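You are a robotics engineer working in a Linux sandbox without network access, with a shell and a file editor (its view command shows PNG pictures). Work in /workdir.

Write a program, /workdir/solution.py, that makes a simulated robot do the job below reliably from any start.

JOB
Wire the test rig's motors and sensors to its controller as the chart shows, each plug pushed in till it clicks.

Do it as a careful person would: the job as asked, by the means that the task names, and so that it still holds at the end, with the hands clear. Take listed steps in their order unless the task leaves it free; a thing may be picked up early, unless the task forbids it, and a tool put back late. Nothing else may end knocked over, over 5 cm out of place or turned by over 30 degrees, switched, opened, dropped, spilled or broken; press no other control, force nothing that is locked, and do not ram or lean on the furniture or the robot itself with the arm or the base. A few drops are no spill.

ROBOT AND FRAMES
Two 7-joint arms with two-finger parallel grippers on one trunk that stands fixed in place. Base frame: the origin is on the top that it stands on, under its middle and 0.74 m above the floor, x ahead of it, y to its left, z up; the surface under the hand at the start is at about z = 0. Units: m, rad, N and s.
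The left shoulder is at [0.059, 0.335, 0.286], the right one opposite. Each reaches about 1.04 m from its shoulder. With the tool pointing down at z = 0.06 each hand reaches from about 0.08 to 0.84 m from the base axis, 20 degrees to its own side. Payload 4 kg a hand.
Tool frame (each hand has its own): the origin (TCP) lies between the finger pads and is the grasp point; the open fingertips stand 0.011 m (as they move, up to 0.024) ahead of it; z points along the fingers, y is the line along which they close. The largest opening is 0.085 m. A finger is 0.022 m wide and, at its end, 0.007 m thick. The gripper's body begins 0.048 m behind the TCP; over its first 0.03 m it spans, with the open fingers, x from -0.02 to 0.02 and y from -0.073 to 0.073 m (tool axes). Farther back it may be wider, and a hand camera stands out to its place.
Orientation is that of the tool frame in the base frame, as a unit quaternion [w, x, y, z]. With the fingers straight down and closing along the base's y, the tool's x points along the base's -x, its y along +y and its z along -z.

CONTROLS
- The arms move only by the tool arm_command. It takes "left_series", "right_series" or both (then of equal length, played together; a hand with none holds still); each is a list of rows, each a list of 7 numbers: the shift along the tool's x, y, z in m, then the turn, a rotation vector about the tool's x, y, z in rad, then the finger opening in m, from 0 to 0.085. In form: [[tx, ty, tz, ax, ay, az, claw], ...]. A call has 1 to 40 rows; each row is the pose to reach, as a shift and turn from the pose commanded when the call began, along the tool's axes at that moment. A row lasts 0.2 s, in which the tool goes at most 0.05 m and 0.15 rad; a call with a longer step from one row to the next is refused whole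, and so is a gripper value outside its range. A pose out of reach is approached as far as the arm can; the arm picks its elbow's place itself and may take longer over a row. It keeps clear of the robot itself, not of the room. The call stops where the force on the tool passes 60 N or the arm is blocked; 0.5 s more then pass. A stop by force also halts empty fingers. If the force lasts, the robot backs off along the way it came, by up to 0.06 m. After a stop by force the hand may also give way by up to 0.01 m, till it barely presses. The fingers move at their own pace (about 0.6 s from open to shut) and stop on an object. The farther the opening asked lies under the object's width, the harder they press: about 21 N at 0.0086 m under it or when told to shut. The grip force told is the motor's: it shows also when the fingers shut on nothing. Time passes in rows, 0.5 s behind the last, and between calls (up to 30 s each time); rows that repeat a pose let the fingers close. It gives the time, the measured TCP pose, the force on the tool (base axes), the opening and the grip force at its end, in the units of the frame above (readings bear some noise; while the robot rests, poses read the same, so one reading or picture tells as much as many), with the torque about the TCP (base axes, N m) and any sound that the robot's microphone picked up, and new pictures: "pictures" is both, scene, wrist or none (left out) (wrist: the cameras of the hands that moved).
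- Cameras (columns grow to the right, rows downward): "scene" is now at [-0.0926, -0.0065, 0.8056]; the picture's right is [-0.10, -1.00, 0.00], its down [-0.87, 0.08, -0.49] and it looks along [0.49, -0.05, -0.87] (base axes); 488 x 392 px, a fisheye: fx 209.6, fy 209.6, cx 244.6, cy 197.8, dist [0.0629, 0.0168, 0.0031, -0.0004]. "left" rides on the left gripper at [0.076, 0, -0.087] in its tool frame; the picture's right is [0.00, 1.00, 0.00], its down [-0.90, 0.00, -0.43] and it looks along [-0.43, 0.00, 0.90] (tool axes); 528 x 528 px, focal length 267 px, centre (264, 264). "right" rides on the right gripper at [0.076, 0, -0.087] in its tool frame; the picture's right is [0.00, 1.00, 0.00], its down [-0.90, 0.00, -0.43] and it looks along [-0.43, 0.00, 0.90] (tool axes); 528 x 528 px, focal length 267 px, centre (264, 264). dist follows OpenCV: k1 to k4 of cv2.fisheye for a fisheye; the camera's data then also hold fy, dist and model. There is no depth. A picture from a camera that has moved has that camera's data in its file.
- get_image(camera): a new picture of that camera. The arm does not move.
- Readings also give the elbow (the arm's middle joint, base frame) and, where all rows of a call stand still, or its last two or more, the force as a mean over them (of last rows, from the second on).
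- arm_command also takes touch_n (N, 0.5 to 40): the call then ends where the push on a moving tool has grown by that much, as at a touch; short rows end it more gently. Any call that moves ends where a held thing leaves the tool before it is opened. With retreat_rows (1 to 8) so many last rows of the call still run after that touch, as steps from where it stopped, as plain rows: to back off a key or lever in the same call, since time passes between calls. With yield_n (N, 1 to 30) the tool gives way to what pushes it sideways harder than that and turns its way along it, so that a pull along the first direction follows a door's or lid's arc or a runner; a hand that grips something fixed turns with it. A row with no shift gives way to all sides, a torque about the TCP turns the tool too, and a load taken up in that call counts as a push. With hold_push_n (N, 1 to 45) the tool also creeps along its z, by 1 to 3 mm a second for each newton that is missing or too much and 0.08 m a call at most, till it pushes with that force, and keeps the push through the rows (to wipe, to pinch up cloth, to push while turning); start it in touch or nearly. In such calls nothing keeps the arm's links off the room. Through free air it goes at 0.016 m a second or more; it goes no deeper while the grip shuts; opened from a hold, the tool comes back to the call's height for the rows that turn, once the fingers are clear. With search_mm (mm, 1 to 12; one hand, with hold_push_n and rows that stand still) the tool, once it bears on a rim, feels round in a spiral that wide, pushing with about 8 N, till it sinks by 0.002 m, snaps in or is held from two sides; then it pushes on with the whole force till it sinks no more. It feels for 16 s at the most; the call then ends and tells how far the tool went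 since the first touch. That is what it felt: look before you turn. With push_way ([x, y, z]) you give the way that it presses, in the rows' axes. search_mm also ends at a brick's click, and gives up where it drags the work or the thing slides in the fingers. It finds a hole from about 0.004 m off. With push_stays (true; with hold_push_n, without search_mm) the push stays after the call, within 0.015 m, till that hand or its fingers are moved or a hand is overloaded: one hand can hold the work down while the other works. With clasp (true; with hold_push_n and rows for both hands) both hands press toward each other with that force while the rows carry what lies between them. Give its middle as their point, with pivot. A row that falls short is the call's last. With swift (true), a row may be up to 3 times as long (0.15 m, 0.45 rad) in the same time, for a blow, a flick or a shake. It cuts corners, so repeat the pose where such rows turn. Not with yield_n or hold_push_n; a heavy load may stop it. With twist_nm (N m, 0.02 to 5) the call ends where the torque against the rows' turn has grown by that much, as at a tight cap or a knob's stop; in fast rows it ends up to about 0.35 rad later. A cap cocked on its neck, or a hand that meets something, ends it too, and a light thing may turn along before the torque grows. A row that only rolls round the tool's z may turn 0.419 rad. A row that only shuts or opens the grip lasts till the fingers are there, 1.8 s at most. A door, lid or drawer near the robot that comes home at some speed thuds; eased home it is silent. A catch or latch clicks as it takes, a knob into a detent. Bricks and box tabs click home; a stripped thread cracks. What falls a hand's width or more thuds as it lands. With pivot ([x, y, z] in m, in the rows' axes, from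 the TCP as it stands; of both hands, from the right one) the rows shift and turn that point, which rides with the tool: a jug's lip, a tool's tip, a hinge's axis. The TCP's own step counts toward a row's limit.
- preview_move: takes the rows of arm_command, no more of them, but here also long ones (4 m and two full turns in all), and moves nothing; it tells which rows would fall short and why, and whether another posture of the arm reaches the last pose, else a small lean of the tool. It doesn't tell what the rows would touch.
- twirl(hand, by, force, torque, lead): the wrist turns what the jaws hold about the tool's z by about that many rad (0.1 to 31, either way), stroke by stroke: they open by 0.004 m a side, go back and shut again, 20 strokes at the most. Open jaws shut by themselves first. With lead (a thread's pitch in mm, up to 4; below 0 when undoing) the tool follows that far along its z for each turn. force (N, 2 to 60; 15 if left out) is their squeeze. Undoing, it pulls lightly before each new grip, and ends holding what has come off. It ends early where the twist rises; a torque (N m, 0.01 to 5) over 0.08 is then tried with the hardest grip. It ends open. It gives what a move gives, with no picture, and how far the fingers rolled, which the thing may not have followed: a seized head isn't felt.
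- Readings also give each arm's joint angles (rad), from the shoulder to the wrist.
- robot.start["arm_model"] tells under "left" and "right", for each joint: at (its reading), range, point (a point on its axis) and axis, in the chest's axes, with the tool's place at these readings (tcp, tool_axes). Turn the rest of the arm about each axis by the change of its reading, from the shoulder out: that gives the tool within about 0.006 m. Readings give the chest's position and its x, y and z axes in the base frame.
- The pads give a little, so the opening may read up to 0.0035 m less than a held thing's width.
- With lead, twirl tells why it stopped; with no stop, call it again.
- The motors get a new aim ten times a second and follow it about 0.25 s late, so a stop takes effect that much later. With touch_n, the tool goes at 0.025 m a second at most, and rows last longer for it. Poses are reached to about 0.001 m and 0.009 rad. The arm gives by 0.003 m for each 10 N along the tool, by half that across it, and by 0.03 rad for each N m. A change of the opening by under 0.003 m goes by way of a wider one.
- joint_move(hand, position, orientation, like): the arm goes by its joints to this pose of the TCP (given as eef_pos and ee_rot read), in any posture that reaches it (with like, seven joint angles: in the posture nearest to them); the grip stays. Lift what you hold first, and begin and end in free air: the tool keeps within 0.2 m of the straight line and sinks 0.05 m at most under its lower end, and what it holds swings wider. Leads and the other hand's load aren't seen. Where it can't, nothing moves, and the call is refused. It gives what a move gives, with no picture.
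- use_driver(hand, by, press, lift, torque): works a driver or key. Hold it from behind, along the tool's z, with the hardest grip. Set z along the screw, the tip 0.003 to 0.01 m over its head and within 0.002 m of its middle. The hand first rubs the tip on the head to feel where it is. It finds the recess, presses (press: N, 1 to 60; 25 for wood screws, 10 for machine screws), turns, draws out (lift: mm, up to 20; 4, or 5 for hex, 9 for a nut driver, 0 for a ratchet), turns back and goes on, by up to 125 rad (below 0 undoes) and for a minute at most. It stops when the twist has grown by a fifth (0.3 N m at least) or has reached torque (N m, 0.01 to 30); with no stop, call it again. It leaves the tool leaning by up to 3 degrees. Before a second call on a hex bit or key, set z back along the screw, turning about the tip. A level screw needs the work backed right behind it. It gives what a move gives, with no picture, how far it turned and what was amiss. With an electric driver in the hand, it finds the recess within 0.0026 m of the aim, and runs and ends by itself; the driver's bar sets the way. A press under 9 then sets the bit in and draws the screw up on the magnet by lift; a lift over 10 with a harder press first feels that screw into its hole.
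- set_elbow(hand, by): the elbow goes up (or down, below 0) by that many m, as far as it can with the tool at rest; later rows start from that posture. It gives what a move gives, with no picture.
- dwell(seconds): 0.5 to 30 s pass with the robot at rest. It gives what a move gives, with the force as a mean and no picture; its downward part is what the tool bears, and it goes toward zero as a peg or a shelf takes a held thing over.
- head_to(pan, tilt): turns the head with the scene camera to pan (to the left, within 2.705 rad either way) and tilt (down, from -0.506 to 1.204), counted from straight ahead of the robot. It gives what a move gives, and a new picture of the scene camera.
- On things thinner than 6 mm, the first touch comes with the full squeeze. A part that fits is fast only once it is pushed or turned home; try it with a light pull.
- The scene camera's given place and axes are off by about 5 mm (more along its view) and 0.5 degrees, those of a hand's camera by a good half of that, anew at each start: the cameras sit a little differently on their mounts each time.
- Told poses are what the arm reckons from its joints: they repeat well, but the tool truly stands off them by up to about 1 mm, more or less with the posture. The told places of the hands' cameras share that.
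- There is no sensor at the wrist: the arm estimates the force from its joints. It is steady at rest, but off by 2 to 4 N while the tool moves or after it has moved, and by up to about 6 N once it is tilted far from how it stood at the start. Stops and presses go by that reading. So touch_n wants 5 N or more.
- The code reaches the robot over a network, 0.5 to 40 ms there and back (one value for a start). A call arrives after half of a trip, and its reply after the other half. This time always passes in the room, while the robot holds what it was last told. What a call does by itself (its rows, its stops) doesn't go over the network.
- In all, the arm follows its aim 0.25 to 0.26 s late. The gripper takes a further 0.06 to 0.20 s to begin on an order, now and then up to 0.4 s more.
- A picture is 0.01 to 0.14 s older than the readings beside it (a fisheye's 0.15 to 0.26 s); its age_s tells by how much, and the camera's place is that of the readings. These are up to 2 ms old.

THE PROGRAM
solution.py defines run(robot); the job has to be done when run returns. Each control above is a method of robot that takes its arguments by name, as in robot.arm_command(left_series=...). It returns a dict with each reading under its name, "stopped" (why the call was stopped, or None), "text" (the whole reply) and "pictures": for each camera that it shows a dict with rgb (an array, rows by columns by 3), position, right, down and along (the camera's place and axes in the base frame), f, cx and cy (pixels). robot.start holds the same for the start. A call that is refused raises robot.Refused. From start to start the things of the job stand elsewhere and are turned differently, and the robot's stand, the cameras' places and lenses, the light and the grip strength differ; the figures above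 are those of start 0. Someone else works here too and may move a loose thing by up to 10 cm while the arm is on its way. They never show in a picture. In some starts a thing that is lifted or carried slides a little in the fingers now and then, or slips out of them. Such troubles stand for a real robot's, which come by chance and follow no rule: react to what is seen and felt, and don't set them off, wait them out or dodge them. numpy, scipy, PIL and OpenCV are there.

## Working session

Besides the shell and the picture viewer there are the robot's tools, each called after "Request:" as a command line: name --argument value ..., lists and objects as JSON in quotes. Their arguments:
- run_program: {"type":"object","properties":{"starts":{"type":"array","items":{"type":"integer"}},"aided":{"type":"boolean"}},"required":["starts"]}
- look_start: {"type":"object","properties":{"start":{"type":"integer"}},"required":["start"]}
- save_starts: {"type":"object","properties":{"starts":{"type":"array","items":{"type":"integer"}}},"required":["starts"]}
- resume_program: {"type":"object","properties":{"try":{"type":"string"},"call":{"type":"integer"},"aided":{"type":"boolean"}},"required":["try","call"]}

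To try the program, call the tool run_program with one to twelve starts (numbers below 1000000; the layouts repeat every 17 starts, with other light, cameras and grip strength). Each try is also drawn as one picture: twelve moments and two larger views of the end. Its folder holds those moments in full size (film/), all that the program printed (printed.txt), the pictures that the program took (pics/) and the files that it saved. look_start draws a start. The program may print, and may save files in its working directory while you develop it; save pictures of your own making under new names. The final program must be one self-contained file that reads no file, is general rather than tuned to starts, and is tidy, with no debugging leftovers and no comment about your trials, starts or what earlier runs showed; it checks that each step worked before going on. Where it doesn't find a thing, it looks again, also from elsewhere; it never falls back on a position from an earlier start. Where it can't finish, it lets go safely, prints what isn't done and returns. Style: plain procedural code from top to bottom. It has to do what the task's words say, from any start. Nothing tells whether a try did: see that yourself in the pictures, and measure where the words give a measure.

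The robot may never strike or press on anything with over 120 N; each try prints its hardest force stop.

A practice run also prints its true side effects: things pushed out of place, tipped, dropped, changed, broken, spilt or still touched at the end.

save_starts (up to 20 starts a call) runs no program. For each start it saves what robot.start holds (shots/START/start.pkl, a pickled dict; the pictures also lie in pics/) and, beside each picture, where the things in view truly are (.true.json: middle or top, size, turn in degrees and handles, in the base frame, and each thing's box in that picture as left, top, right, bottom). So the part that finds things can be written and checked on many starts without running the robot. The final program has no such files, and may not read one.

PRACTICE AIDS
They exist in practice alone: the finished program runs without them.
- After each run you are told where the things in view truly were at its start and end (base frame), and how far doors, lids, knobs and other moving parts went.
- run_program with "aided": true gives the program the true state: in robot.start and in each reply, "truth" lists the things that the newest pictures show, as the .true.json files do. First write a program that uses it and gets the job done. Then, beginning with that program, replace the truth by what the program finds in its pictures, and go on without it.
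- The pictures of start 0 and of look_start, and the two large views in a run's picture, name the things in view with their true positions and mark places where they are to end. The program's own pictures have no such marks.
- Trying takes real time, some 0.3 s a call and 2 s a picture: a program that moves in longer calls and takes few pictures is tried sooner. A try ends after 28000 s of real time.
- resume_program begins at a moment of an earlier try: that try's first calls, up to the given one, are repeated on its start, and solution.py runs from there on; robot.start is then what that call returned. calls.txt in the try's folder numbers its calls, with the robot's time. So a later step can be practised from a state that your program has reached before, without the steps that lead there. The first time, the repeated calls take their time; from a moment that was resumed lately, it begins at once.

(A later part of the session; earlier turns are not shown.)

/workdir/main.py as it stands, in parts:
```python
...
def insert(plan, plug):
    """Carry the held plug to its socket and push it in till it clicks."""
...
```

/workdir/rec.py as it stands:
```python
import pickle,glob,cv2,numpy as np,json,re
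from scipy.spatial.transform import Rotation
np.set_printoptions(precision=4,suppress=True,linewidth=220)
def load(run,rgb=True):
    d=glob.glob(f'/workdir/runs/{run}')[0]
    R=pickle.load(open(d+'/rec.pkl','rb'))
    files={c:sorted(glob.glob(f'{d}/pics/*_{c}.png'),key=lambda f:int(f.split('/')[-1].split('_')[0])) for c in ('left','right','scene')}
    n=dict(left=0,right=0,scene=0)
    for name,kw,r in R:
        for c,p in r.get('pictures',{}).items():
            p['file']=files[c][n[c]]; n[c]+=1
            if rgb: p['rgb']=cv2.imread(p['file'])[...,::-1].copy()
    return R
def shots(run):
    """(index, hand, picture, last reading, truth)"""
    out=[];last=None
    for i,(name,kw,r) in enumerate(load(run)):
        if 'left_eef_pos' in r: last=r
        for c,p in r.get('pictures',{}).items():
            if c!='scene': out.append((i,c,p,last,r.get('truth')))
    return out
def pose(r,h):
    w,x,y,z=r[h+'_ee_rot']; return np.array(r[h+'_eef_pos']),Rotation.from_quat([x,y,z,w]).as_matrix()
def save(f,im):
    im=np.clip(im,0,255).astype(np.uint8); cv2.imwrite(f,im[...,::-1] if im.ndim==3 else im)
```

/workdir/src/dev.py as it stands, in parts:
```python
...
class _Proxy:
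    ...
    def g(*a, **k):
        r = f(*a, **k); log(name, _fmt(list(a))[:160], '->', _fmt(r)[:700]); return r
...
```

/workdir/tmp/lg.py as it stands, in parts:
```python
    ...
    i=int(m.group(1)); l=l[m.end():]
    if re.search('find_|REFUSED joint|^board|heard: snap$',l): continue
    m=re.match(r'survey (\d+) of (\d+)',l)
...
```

View /workdir/tmp/g.png

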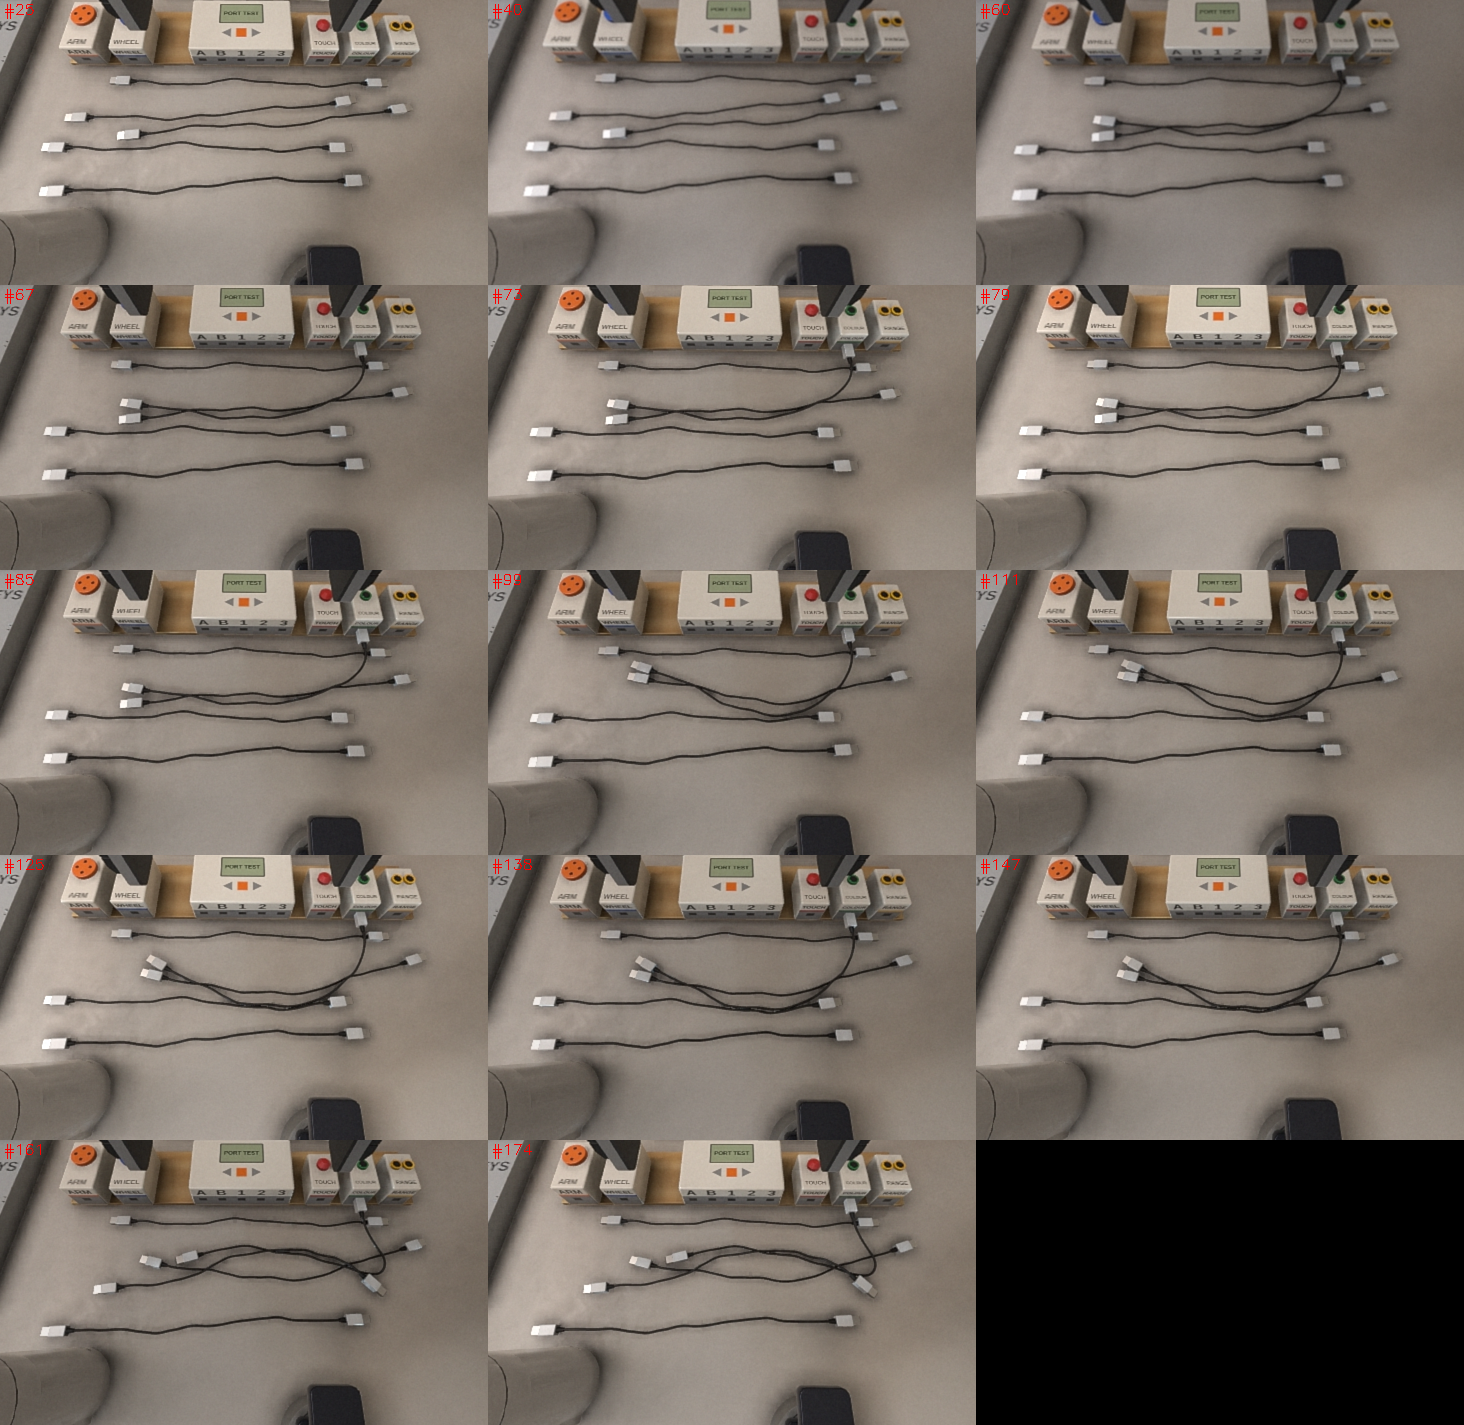

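```bash
cd /workdir && python tmp/lg.py 010_start2 0 260; grep -h "TOUCH\|carry stopped\|pop\|thud\|no reach [is]" runs/010*/log.txt | cut -c1-220 | grep -v "force on the tool changed"; grep -h -E "^#[0-9]+ t[0-9]+ (entry|END False|press 0.0(09|12))" runs/010*/log.txt | awk '{print $3,$4,$5,$6,$7}' | tr '\n' ';'
```

```text
 | RIG(0.448, 0.001, -89.0)
#28 PLAN insert right [0.428 0.362] yaw:1.21 p 0.3 r -0.22 socket 0.186 cost 0.59 T | cl 0.9/0. | gap 0.0159 tips 0.0088 | fit 0.8 0.54 1.79 | no reach with this hold
#41 PLAN insert right [0.427 0.362] yaw:1.21 p 0.3 r -0.22 socket 0.186 cost 1.05 T | cl 0.9/0. | gap 0.0159 tips 0.0077 | fit -1.4 0.04 1.54 | no reach with this hold
#54 PLAN insert right [0.425 0.362 ] yaw:1.33 p 0.3 r -0.1 socket 0.186 cost 1.27 T | cl 1./0. | gap 0.0152 tips 0.0078 | fit 8.2 0.04 1.74 | TOUCH | carry stopped [0.39 0.351 0.042] 0.0152 [ 0.7 -5.2 -2.5] | END F | RIG(0.422, 0.005, -84.0) | RIG(0.413, 0.005, -83.0) | row 3 (right hand): the force on the tool passed its limit at 60 N (the readings are from after the stop); the commanded pose is now the measured one | stops so far: 1, t | carry stopped [0.326 0.357 0.062] 0. [ 0. -3.6 0.5] | stops so far: 1, the hardest at 60 N | stops so far: 1, the hardest at 60 N | stops so far: 1, the hardest at 60 N | stops so far: 1, the hardest at 60 N | stops so far: 1, the hardest at 60 N | stops so far: 1, the hardest at 60 N | stops so far: 1, the hardest at 60 N | stops so far: 1, the hardest at 60 N | stops so far: 1, the hardest at 60 N | stops so far: 1, the hardest at 60 N | stops so far: 1, the hardest at 60 N | stops so far: 1, the hardest at 60 N | empty 0.269 F 0.0026 -0.001 | empty 0.186 F 0.0003 -0.0006 | empty 0.069 F 0.0006 -0.0041 | empty 0.035 F 0.0002 0.0002 | empty -0.066 F -0. 0.0037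 | empty -0.133 F 0. -0.0024 | empty 0.069 F -0.0005 0.0025 | empty 0.035 F -0. -0.0002 | empty 0.001 F -0. -0.0002 | empty -0.033 F -0. 0.0002 | empty -0.265 F 0.0005 0.0018 | empty -0.199 F -0.0005 -0.0005 | empty -0.133 F -0.0005 -0.0007 | empty -0.066 F -0.0005 0.0023 | empty -0.033 F -0.0005 -0.0008
#81 PLAN insert left [ 0.299 -0.216 ] yaw:-1.56 p 0.08 r 0. socket -0.199 cost 0.51 T | stops so far: 1, the hardest at 60 N | cl 0.9/0.1 | stops so far: 1, the hardest at 60 N | stops so far: 1, the hardest at 60 N | stops so far: 1, the hardest at 60 N | stops so far: 1, the hardest at 60 N | gap 0.0152 tips 0.0056 | fit -0.6 0. 3.8 | stops so far: 1, the hardest at 60 N | gap 0.0152 | stops so far: 1, the hardest at 60 N | mouth [ 0.64 -0.5] | fit 0.4 0.02 3.4 | stops so far: 1, the hardest at 60 N | stops so far: 1, the hardest at 60 N | stops so far: 1, the hardest at 60 N | entry T 8.9 [-4.4 0.4 0.4] | heard: snap | stops so far: 1, the hardest at 60 N | press 0.006 8.9 -0.301 T | END T | stops so far: 1, the hardest at 60 N | stops so far: 1, the hardest at 60 N | stops so far: 1, the hardest at 60 N | stops so far: 1, the hardest at 60 N | stops so far: 1, the hardest at 60 N | totals [14.9 27.7 22.1 8.5 27.8 13.7 27.7 27.8 22.1] | stops so far: 1, the hardest at 60 N
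#103 PLAN insert right [0.304 0.157] yaw:1.27 p 0.18 r 0. socket -0.066 cost 0.069 T | stops so far: 1, the hardest at 60 N | cl 0.9/0. | stops so far: 1, the hardest at 60 N | stops so far: 1, the hardest at 60 N | stops so far: 1, the hardest at 60 N | gap 0.0152 tips 0.0061 | fit 1.6 0.02 3.8 | stops so far: 1, the hardest at 60 N | gap 0.0148 | stops so far: 1, the hardest at 60 N | mouth [ 2.5 -0.52] | fit 0.4 0. 3.8 | stops so far: 1, the hardest at 60 N | stops so far: 1, the hardest at 60 N | entry T 9.1 [-5.9 -2.2 2.6] | heard: snap | stops so far: 1, the hardest at 60 N | press 0.006 9.1 1.55 T | END T | stops so far: 1, the hardest at 60 N | stops so far: 1, the hardest at 60 N | stops so far: 1, the hardest at 60 N | stops so far: 1, the hardest at 60 N | stops so far: 1, the hardest at 60 N | survey 7 of 8 | stops so far: 1, the hardest at 60 N | survey 7 of 8 | stops so far: 1, the hardest at 60 N | stops so far: 1, the hardest at 60 N
#127 PLAN insert left [ 0.237 -0.245 ] yaw:-1.89 p 0.08 r 0. socket -0.133 cost 1.12 T | stops so far: 1, the hardest at 60 N | cl 0.9/0. | stops so far: 1, the hardest at 60 N | stops so far: 1, the hardest at 60 N | stops so far: 1, the hardest at 60 N | gap 0.0152 tips 0.005 | fit -0.2 0. 3.2 | stops so far: 1, the hardest at 60 N | stops so far: 1, the hardest at 60 N | gap 0.0152 | stops so far: 1, the hardest at 60 N | mouth [-1.25 -0.49] | fit 0. 0.02 3.5 | stops so far: 1, the hardest at 60 N | stops so far: 1, the hardest at 60 N | stops so far: 1, the hardest at 60 N | stops so far: 1, the hardest at 60 N | stops so far: 1, the hardest at 60 N | entry T 9.6 [-4. 1.7 1.5] | heard: snap | stops so far: 1, the hardest at 60 N | press 0.006 9.6 -0.0124 T | END T | stops so far: 1, the hardest at 60 N | stops so far: 1,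 the hardest at 60 N | stops so far: 1, the hardest at 60 N | stops so far: 1, the hardest at 60 N | stops so far: 1, the hardest at 60 N | totals [10.6 27.4 27.3 27.4 27.3 21.7 21.7] | stops so far: 1, the hardest at 60 N
#151 PLAN insert right [0.268 0.19] yaw:1.21 p 0.08 r 0. socket -0.033 cost 0. T | stops so far: 1, the hardest at 60 N | cl 0.9/0. | stops so far: 1, the hardest at 60 N | stops so far: 1, the hardest at 60 N | stops so far: 1, the hardest at 60 N | stops so far: 1, the hardest at 60 N | gap 0.0152 tips 0.0049 | fit 1.2 0.02 3.8 | no reach with this hold | stops so far: 1, the hardest at 60 N | stops so far: 1, the hardest at 60 N | stops so far: 1, the hardest at 60 N | stops so far: 1, the hardest at 60 N | stops so far: 1, the hardest at 60 N | survey 6 of 7 | stops so far: 1, the hardest at 60 N | survey 6 of 7 | stops so far: 1, the hardest at 60 N | totals [26.7 10.3 26.6 26.6 26.7 21.5 21.5]
#169 PLAN insert right [0.269 0.188] yaw:1.16 p 0.08 r 0. socket -0.033 cost 0.45 T | stops so far: 1, the hardest at 60 N | cl 0.9/0. | stops so far: 1, the hardest at 60 N | stops so far: 1, the hardest at 60 N | stops so far: 1, the hardest at 60 N | stops so far: 1, the hardest at 60 N | stops so far: 1, the hardest at 60 N | stops so far: 1, the hardest at 60 N | gap 0.0152 tips 0.0048 | fit 0.6 0. 3.9 | no reach with this hold | stops so far: 1, the hardest at 60 N | stops so far: 1, the hardest at 60 N | stops so far: 1, the hardest at 60 N | stops so far: 1, the hardest at 60 N | stops so far: 1, the hardest at 60 N | totals [25.8 25.9 25.9 9.3 25.8 21.6 21.6]
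#185 PLAN shift right [0.267 0.189] yaw:1.19 p 0.08 r 0. socket -0.033 cost 0.56 T [0.267 0.144] yaw:1.15} | stops so far: 1, the hardest at 60 N | cl 0.9/0. | stops so far: 1, the hardest at 60 N | stops so far: 1, the hardest at 60 N | stops so far: 1, the hardest at 60 N | gap 0.0152 tips 0.0049 | stops so far: 1, the hardest at 60 N | stops so far: 1, the hardest at 60 N | stops so far: 1, the hardest at 60 N | stops so far: 1, the hardest at 60 N | stops so far: 1, the hardest at 60 N | stops so far: 1, the hardest at 60 N | stops so far: 1, the hardest at 60 N | survey 6 of 7 | stops so far: 1, the hardest at 60 N | survey 6 of 7 | stops so far: 1, the hardest at 60 N | totals [ 7. 14.6 26.5 26.6 26.6 21.6 21.6]
#203 PLAN insert right [0.266 0.142] yaw:1.03 p 0.08 r 0. socket -0.033 cost 0. T | stops so far: 1, the hardest at 60 N | cl 0.9/0. | stops so far: 1, the hardest at 60 N | stops so far: 1, the hardest at 60 N | stops so far: 1, the hardest at 60 N | gap 0.0148 tips 0.0049 | fit 1. 0.02 3.5 | no reach with this hold | stops so far: 1, the hardest at 60 N | stops so far: 1, the hardest at 60 N | stops so far: 1, the hardest at 60 N | stops so far: 1, the hardest at 60 N | stops so far: 1, the hardest at 60 N | totals [25.6 13.9 25.6 6.2 25.6 21.6 21.6]
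#216 PLAN insert right [0.264 0.142] yaw:1.06 p 0.08 r 0. socket -0.033 cost 0.45 T | stops so far: 1, the hardest at 60 N | cl 0.9/0. | stops so far: 1, the hardest at 60 N | stops so far: 1, the hardest at 60 N | stops so far: 1, the hardest at 60 N | gap 0.0148 tips 0.0051 | fit 0.6 0.02 3.5 | no reach with this hold | stops so far: 1, the hardest at 60 N | stops so far: 1, the hardest at 60 N | stops so far: 1, the hardest at 60 N | stops so far: 1, the hardest at 60 N | stops so far: 1, the hardest at 60 N | survey 6 of 7 | stops so far: 1, the hardest at 60 N | survey 6 of 7 | stops so far: 1, the hardest at 60 N | totals [ 7.8 15.3 27. 27. 27. 21.6 21.6]
#233 PLAN shift right [0.266 0.142] yaw:1.03 p 0.08 r 0. socket -0.033 cost 0.58 T [0.266 0.097] yaw:0.99} | stops so far: 1, the hardest at 60 N | cl 0.9/0. | stops so far: 1, the hardest at 60 N | stops so far: 1, the hardest at 60 N | stops so far: 1, the hardest at 60 N | gap 0.0152 tips 0.0054 | stops so far: 1, the hardest at 60 N | stops so far: 1, the hardest at 60 N | stops so far: 1, the hardest at 60 N | stops so far: 1, the hardest at 60 N | stops so far: 1, the hardest at 60 N | stops so far: 1, the hardest at 60 N | stops so far: 1, the hardest at 60 N | totals [10.8 26.3 26.3 26.2 6.8 21.6 21.6] | stops so far: 1, the hardest at 60 N
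#248 PLAN insert left [0.264 0.096] yaw:0.88 p 0.08 r 0. socket -0.033 cost 0. T | stops so far: 1, the hardest at 60 N | cl 0.9/0. | stops so far: 1, the hardest at 60 N | stops so far: 1, the hardest at 60 N | stops so far: 1, the hardest at 60 N | gap 0.0152 tips 0.0048 | fit -1. 0. 3.1 | no reach with this hold | stops so far: 1, the hardest at 60 N | stops so far: 1, the hardest at 60 N | stops so far: 1, the hardest at 60 N | stops so far: 1, the hardest at 60 N | stops so far: 1, the hardest at 60 N | totals [27. 27. 11.6 27.1 7.3 21.7 21.7]
#114 t235 carry stopped [ 0.3082 -0.2004  0.0927] 0.0033 [ 3.1 -1.2 -0.3]
#61 t116 carry stopped [0.3901 0.3515 0.0415] 0.0152 [ 0.7 -5.2 -2.5]
#64 t121 carry stopped [0.3263 0.3569 0.0624] 0.0000 [ 0.  -3.6  0.5]
entry True 9.4333 [-4. -1.2;entry True 8.4720 [-4.1 0.9;entry True 9.0892 [-4. 2.7;entry True 8.4621 [-3.3 0.1;entry False 12.3348 [-2.5 1.;entry False 12.3159 [-2.2 -1.4;press 0.0090 4.1056 0.9119 True;entry True 7.0614 [-1.5 0.;entry True 8.9714 [-3.2 0.4;entry True 8.6003 [-6.2 0.2;entry True 8.7767 [-4.2 1.;entry True 8.8703 [-2.2 1.6;entry True 7.6771 [-2.9 1.7;entry True 9.9050 [-5.8 1.3;press 0.0090 -1.4140 -1.2140 False;entry True 12.2236 [-7.6 1.7;entry True 7.5453 [-2.5 1.2;entry True 8.0460 [-3.8 -1.7;END False   ;entry False 10.9636 [-2.8 -0.8;entry True 8.2319 [-5.2 2.3;END False   ;entry True 8.9411 [-4.4 0.4;entry True 9.0629 [-5.9 -2.2;entry True 9.5511 [-4. 1.7;entry True 8.4040 [-4.7 1.5;entry False 15.0752 [-3.5 -0.6;entry True 8.0481 [-1.7 -1.8;entry True 8.1767 [-3.7 -2.8;entry True 8.9488 [-6.9 -1.;entry True 9.4567 [-6. -1.8;entry True 9.8559 [-5.8 -5.5;entry True 9.6268 [-4.7 -0.9;entry True 8.4715 [-1.6 2.2;entry True 9.1552 [-3.5 -2.2;entry True 7.8169 [-3.9 0.3;
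```

```bash
cd /workdir && cat > tmp/pics.py <<'E'
# pics.py RUN scale cols i[:x0,y0,x1,y1] ... : pictures by record index (upright)
import sys; sys.path.insert(0,'/workdir')
from rec import *
run=sys.argv[1]; sc=float(sys.argv[2]); cols=int(sys.argv[3]); R=load(run,False); ims=[]
have=[i for i,(n,kw,r) in enumerate(R) if any(c!='scene' for c in r.get('pictures',{}))]
for a in sys.argv[4:]:
    i,*box=a.split(':'); i=min(have,key=lambda j:abs(j-int(i)))
    p=[p for c,p in R[i][2]['pictures'].items() if c!='scene'][0]
    im=cv2.imread(p['file'])[::-1,::-1]
    if box: x0,y0,x1,y1=map(int,box[0].split(',')); im=im[y0:y1,x0:x1]
    im=cv2.resize(np.ascontiguousarray(im),None,fx=sc,fy=sc,interpolation=cv2.INTER_CUBIC)
    im=(255*(im/255.)**0.8).astype(np.uint8)
    cv2.putText(im,'#%d'%i,(3,14),0,0.5,(0,0,255),1); ims.append(im)
H=max(i.shape[0] for i in ims); W=max(i.shape[1] for i in ims)
ims=[cv2.copyMakeBorder(i,0,H-i.shape[0],0,W-i.shape[1],0) for i in ims]
while len(ims)%cols: ims.append(ims[0]*0)
cv2.imwrite('/workdir/tmp/g.png',np.vstack([np.hstack(ims[i:i+cols]) for i in range(0,len(ims),cols)]))
print(have)
E
sed -i "s/    if re.search('find_/    l=re.sub(r'( \\\\| )?stops so far: [^|]*','',l)\n    if l.strip().endswith(('stopped=None','stopped=None |')): continue\n    if re.search('find_/" tmp/lg.py
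python tmp/pics.py 010_start2 1.25 3 19 26 30 56 66 73; python - <<'E'
import sys; sys.path.insert(0,'/workdir')
from rec import *
R=load('010_start2',False)
for i in range(54,72):
    n,kw,r=R[i]
    if 'right_eef_pos' in r: print(i,n,len(kw.get('right_series',[])),kw.get('touch_n'),np.array(r['right_eef_pos']),r['right_ft_force'],r['right_finger_gap'],r['stopped'] and r['stopped'][:60])
for i in (26,66,80,330):
  for j in range(i,i+12):
    t=[t for t in R[j][2].get('truth') or [] if t['name']=='test rig']
    if t: print(j,t); break
E
```

```text
[0, 3, 6, 7, 12, 14, 16, 18, 21, 24, 27, 30, 34, 40, 43, 47, 53, 56, 60, 72, 74, 77, 80, 83, 88, 91, 101, 105, 109, 112, 121, 123, 125, 129, 133, 137, 149, 153, 158, 164, 166, 168, 171, 178, 184, 187, 198, 200, 202, 205, 209, 215, 218, 222, 228, 230, 232, 235, 246, 250, 254, 260, 263, 267, 273, 277, 288, 290, 292, 295, 306, 308, 310, 314, 321, 327, 331]
55 arm_command 15 None [0.4231 0.3627 0.0936] [1.1, -2.7, -0.5] 0.0237 None
57 arm_command 5 None [0.4201 0.3549 0.0487] [1.1, -2.9, 2.8] 0.0237 None
58 arm_command 4 9 [0.4199 0.356  0.0299] [2.4, -1.8, 0.9] 0.0237 None
59 arm_command 1 None [0.42   0.3559 0.0311] [1.4, -4.6, 0.1] 0.0152 None
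61 arm_command 40 10 [0.3901 0.3515 0.0415] [0.7, -5.2, -2.5] 0.0152 stopped in row 5 (right hand): the force on the tool changed
62 arm_command 3 None [0.4185 0.3554 0.0408] [-2.0, -5.8, -1.3] 0.0152 None
63 arm_command 10 None [0.3309 0.3518 0.039 ] [6.7, -11.2, -4.2] 0.0152 None
64 arm_command 6 10 [0.3263 0.3569 0.0624] [0.0, -3.6, 0.5] 0.0 stopped in row 3 (right hand): the force on the tool passed 
65 arm_command 1 None [0.3305 0.3511 0.0615] [0.3, -2.7, -0.2] 0.0 None
66 arm_command 7 9 [0.3311 0.3518 0.0373] [-0.2, -3.2, 7.9] 0.0 None
67 arm_command 1 None [0.332  0.3519 0.0403] [2.3, -3.3, 5.4] 0.0229 None
68 arm_command 3 None [0.3305 0.3513 0.0534] [0.0, -1.8, 0.1] 0.0229 None
69 arm_command 3 None [0.3304 0.3514 0.1187] [2.1, -2.7, 0.2] 0.0229 None
70 arm_command 2 None [0.3291 0.3509 0.1697] [0.3, -1.6, -0.4] 0.0229 None
71 arm_command 12 None [ 0.2551 -0.0012  0.3504] [-0.9, -2.5, -1.2] 0.0851 None
26 [{'name': 'test rig', 'centre': [0.448, 0.001, 0.045], 'size': [0.62, 0.12, 0.086], 'yaw': -89.0, 'tilt': 0, 'foot_top_z': [0.0, 0.089]}]
66 [{'name': 'test rig', 'centre': [0.413, 0.005, 0.045], 'size': [0.62, 0.12, 0.086], 'yaw': -83.0, 'tilt': 0, 'foot_top_z': [0.0, 0.089]}]
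80 [{'name': 'test rig', 'centre': [0.413, 0.005, 0.045], 'size': [0.62, 0.12, 0.086], 'yaw': -83.0, 'tilt': 0, 'foot_top_z': [0.0, 0.089]}]
330 [{'name': 'test rig', 'centre': [0.415, 0.005, 0.045], 'size': [0.62, 0.12, 0.086], 'yaw': -83.0, 'tilt': 0, 'foot_top_z': [0.0, 0.09]}]
```

View /workdir/tmp/g.png

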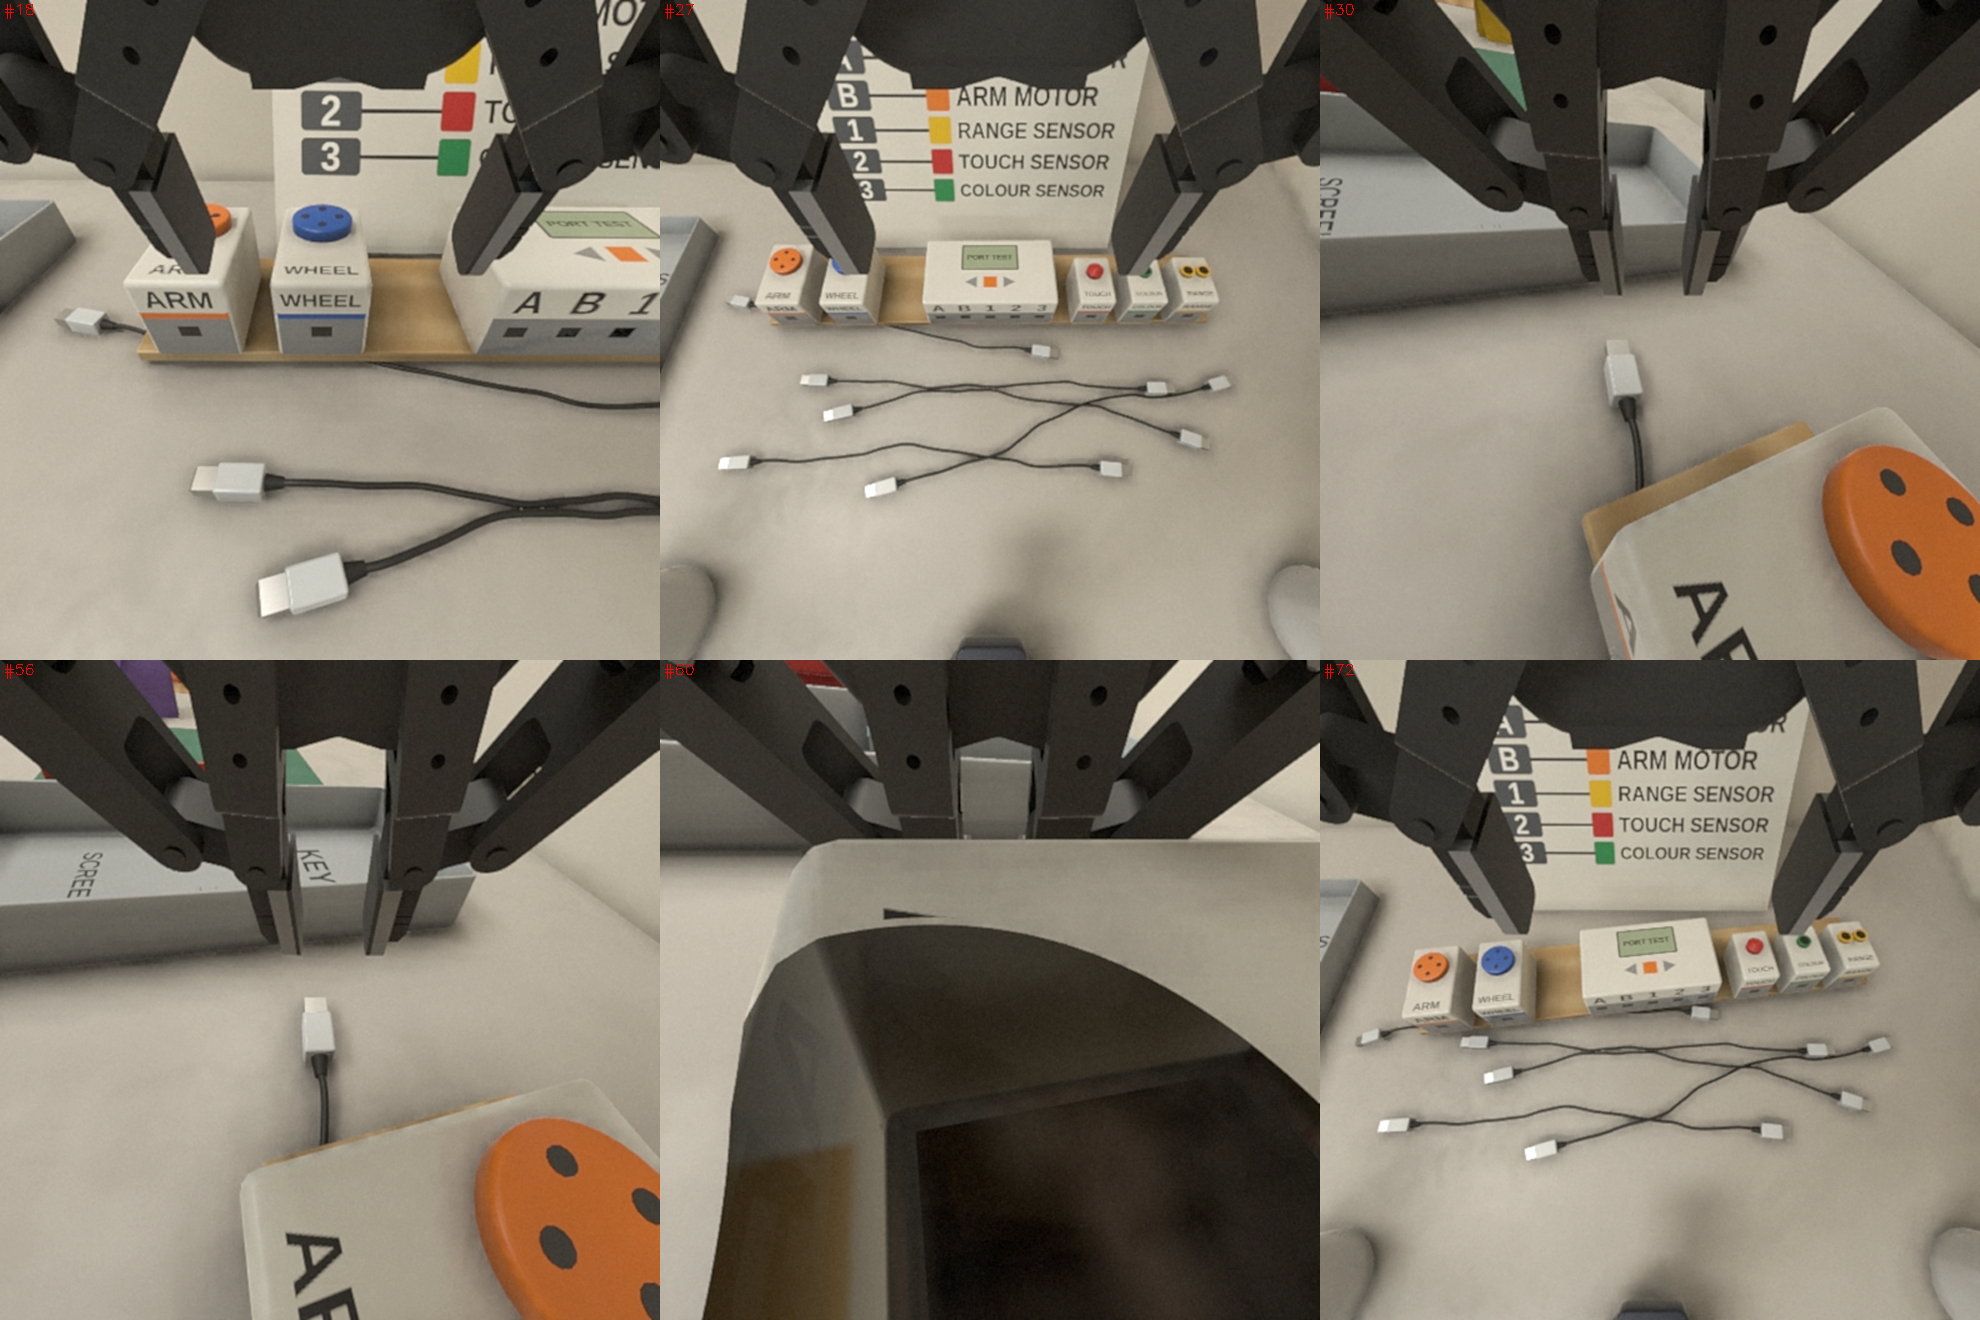

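```bash
cd /workdir && for s in 0 7 9 10 11; do echo "== $s"; python tmp/lg.py 010_start$s | grep -E "END F|stopped|r -?0\.[1-9]|entry F|SANK|went|None|cl \||NO PLAN|pop" | cut -c1-520; done
```

```text
== 0
#29 PLAN insert left [ 0.292 -0.255 ] yaw:-1.57 p 0. r 0.33 socket -0.2 cost 0.8 T | cl 1./0. | gap 0.0168 tips 0.0053 | fit -1.2 0.04 3. | no reach with this hold
#63 PLAN insert left [ 0.285 -0.206 ] yaw:-1.31 p 0.08 r 0.22 socket 0.067 cost 0.123 T | cl 1./0. | gap 0.0164 tips 0.0049 | fit -0.8 0.02 3.5 | no reach with this hold | totals [21.8 21.2 21.8 21.8 21.8 21.8 13.9 1.9 21.9]
#76 PLAN insert left [ 0.285 -0.204 ] yaw:-1.3 p 0.08 r 0.22 socket 0.067 cost 0.57 T | cl 1./0. | gap 0.0161 tips 0.0052 | fit -1. 0. 3.4 | no reach with this hold | totals [21.9 21.8 21.8 21.2 21.9 21.8 14.2 1.87 21.9]
#89 PLAN shift left [ 0.285 -0.204 ] yaw:-1.3 p 0.08 r 0.22 socket 0.067 cost 0.76 T [ 0.15 -0.174 ] yaw:-2.2} | cl 1./0. | gap 0.0161 tips 0.0053 | totals [21.8 21.8 21.8 21.8 21.8 5.1 1.79 21.8 16.6]
#165 PLAN insert left [ 0.188 -0.331 ] yaw:-1.74 p 0.08 r -0.22 socket -0.135 cost 3.1 T | cl 1./0. | gap 0.0161 tips 0.0054 | fit 0. 0.04 3.2 | gap 0.0161 | mouth [-2.1 -0.48] | fit 0. 0. 3.6 | TOUCH | entry F 12.3 [-2.5 1. -1.3] | SANK[0.0063, 0.001, 0.0011] | search 5.9 | press 0.006 5.9 0.77 T | END T | totals [ 0.97 21.2 21.3 21.3 21.2]
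== 7
#28 PLAN insert left [ 0.29 -0.368 ] yaw:-1.6 p 0. r 0.33 socket -0.199 cost 0.373 T | cl 0.9/0. | gap 0.0164 tips 0.0063 | fit -0.2 0. 3. | no reach with this hold
#42 PLAN insert right [0.293 0.072] yaw:1.59 p 0. r -0.33 socket 0.186 cost 0.68 T | cl 0.9/0. | gap 0.0164 tips 0.006 | fit -0.2 0. 3.3 | no reach with this hold
#58 PLAN insert left [ 0.288 -0.367 ] yaw:-1.62 p 0.18 r 0.33 socket -0.199 cost 0.95 T | cl 0.9/0. | gap 0.0164 tips 0.0076 | fit -0.6 0.04 3. | gap 0.0164 | mouth [0.84 0.51] | fit -0.4 0. 3. | TOUCH | entry F 15.1 [-3.5 -0.6 0.8] | SANK[0.0087, -0.0008, 0.0035] | search 6.2 | press 0.006 6.2 4.9 F | SANK[0.0029, 0.0006, 0.0001] | heard: snap | search 2.2 | END T | totals [21.8 21.7 1.73 13. 21.7 21.7 16.5 21.7 21.8]
== 9
#28 PLAN insert left [ 0.356 -0.297 ] yaw:-1.59 p 0.08 r 0.22 socket -0.2 cost 0.395 T | cl 0.9/0. | gap 0.0157 tips 0.0055 | fit -0.8 0.02 3.4 | no reach with this hold
#62 PLAN insert left [ 0.346 -0.19 ] yaw:-1.3 p 0.08 r 0.1 socket 0.067 cost 0.056 T | cl 1./0. | gap 0.0157 tips 0.0051 | fit -1. 0. 3.6 | gap 0.0151 | mouth [-1.32 -0.5] | fit 0. 0. 3.4 | entry T 9.6 [-4.7 -0.9 2.3] | press 0.006 9.6 -0.275 T | END T | survey 9 of 8
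#107 PLAN insert right [0.309 0.172] yaw:1.51 p 0.08 r -0.1 socket -0.066 cost 1.06 T | cl 0.7/1. | survey 8 of 7 | totals [18. 21.4 21.4 7.2 21.5 21.4 1.4]
== 10
#26 PLAN insert left [ 0.277 -0.396 ] yaw:-1.53 p 0.18 r 0. socket -0.199 cost 0.47 T | cl 0.9/0. | gap 0.0148 tips 0.0063 | fit 0.2 0.02 3.4 | gap 0.0152 | mouth [-1.57 -0.94] | fit 0.2 0.02 3.4 | entry T 8.9 [-2.2 1.6 1. ] | press 0.006 8.9 2.7 F | SANK[0.0033, -0.0005, 0.0008] | heard: snap | search -0.73 | END T | totals [22. 21.9 16.7 22. 22. 2.3 21.9 22. 21.8]
#62 PLAN insert left [ 0.283 -0.039 ] yaw:0.79 p 0.08 r 0. socket -0.065 cost 0.107 T | cl 1./0.3 | gap 0.0152 tips 0.0044 | fit 0.4 0. 3.2 | gap 0.0152 | mouth [-0.68 -0.47 ] | fit -0.4 0.02 3.3 | entry T 7.7 [-2.9 1.7 -0.7] | press 0.006 7.7 2.1 F | SANK[0.0034, 0.0011, 0.0001] | heard: snap | search -1.34 | END T
#118 PLAN insert left [ 0.261 -0.394 ] yaw:-1.56 p 0.18 r 0. socket -0.134 cost 1.74 T | cl 1./0. | gap 0.0148 tips 0.0053 | fit -0.4 0. 3.5 | gap 0.0152 | mouth [-0.77 -0.47] | fit -0.2 0.02 3.6 | entry T 9.9 [-5.8 1.3 0.2] | RIG(0.413, -0.094, -88.0) | press 0.006 9.9 5.8 F | SANK[0.0071, 0.0023, -0.0003] | search -1.41 | press 0.009 -1.41 -1.21 F | SANK[0.0037, -0.0006, 0.0002] | heard: snap | search -5.3 | END T | totals [21.5 2.9 12.1 21.5 21.5 21.5 21.5]
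== 11
#29 PLAN insert left [ 0.35 -0.248 ] yaw:-1.6 p 0.08 r 0.22 socket -0.197 cost 0.249 T | cl 0.9/0. | gap 0.0161 tips 0.0056 | fit -0.2 0.02 3.2 | gap 0.0156 | mouth [-0. -0.] | fit 0. 0. 3.5 | entry T 12.2 [-7.6 1.7 1.4] | SANK[0.0097, -0.0013, -0.0004] | heard: snap | search 2.6 | END T | totals [22. 22. 22.1 3.1 22. 22. 6.2 22.1 22.]
#52 PLAN insert right [0.343 0.102] yaw:1.36 p 0. r -0.33 socket -0.062 cost 0.18 T | cl 0.9/0. | gap 0.0165 tips 0.0057 | fit -0.6 -0.04 2.7 | no reach with this hold | totals [22.1 22. 22.1 2.5 22. 5.5 22.1 22.1 22.]
#107 PLAN insert left [ 0.305 -0.249 ] yaw:-1.27 p 0.08 r 0. socket 0.069 cost 0.143 T | cl 0.9/0.1 | gap 0.0152 tips 0.006 | fit -0.6 -0.04 3.3 | TOUCH heard: thud | carry stopped [ 0.308 -0.2 0.093] 0.0033 [ 3.1 -1.2 -0.3] | END F | totals [ 2. 21.6 21.4 21.4 17.1 21.6 16.5 ]
#122 PLAN insert left [ 0.349 -0.224 ] yaw:-0.94 p 0.08 r 0.22 socket 0.069 cost 0.123 T | cl 0.9/0. | gap 0.0161 tips 0.0057 | fit 0. 0. 3.2 | gap 0.0156 | mouth [2.1 0.53] | fit 0. 0. 3.6 | TOUCH | entry F 11. [-2.8 -0.8 1.3] | SANK[0.0054, -0.0002, 0.0006] | search 5.3 | press 0.006 5.3 0.284 T | END T
```

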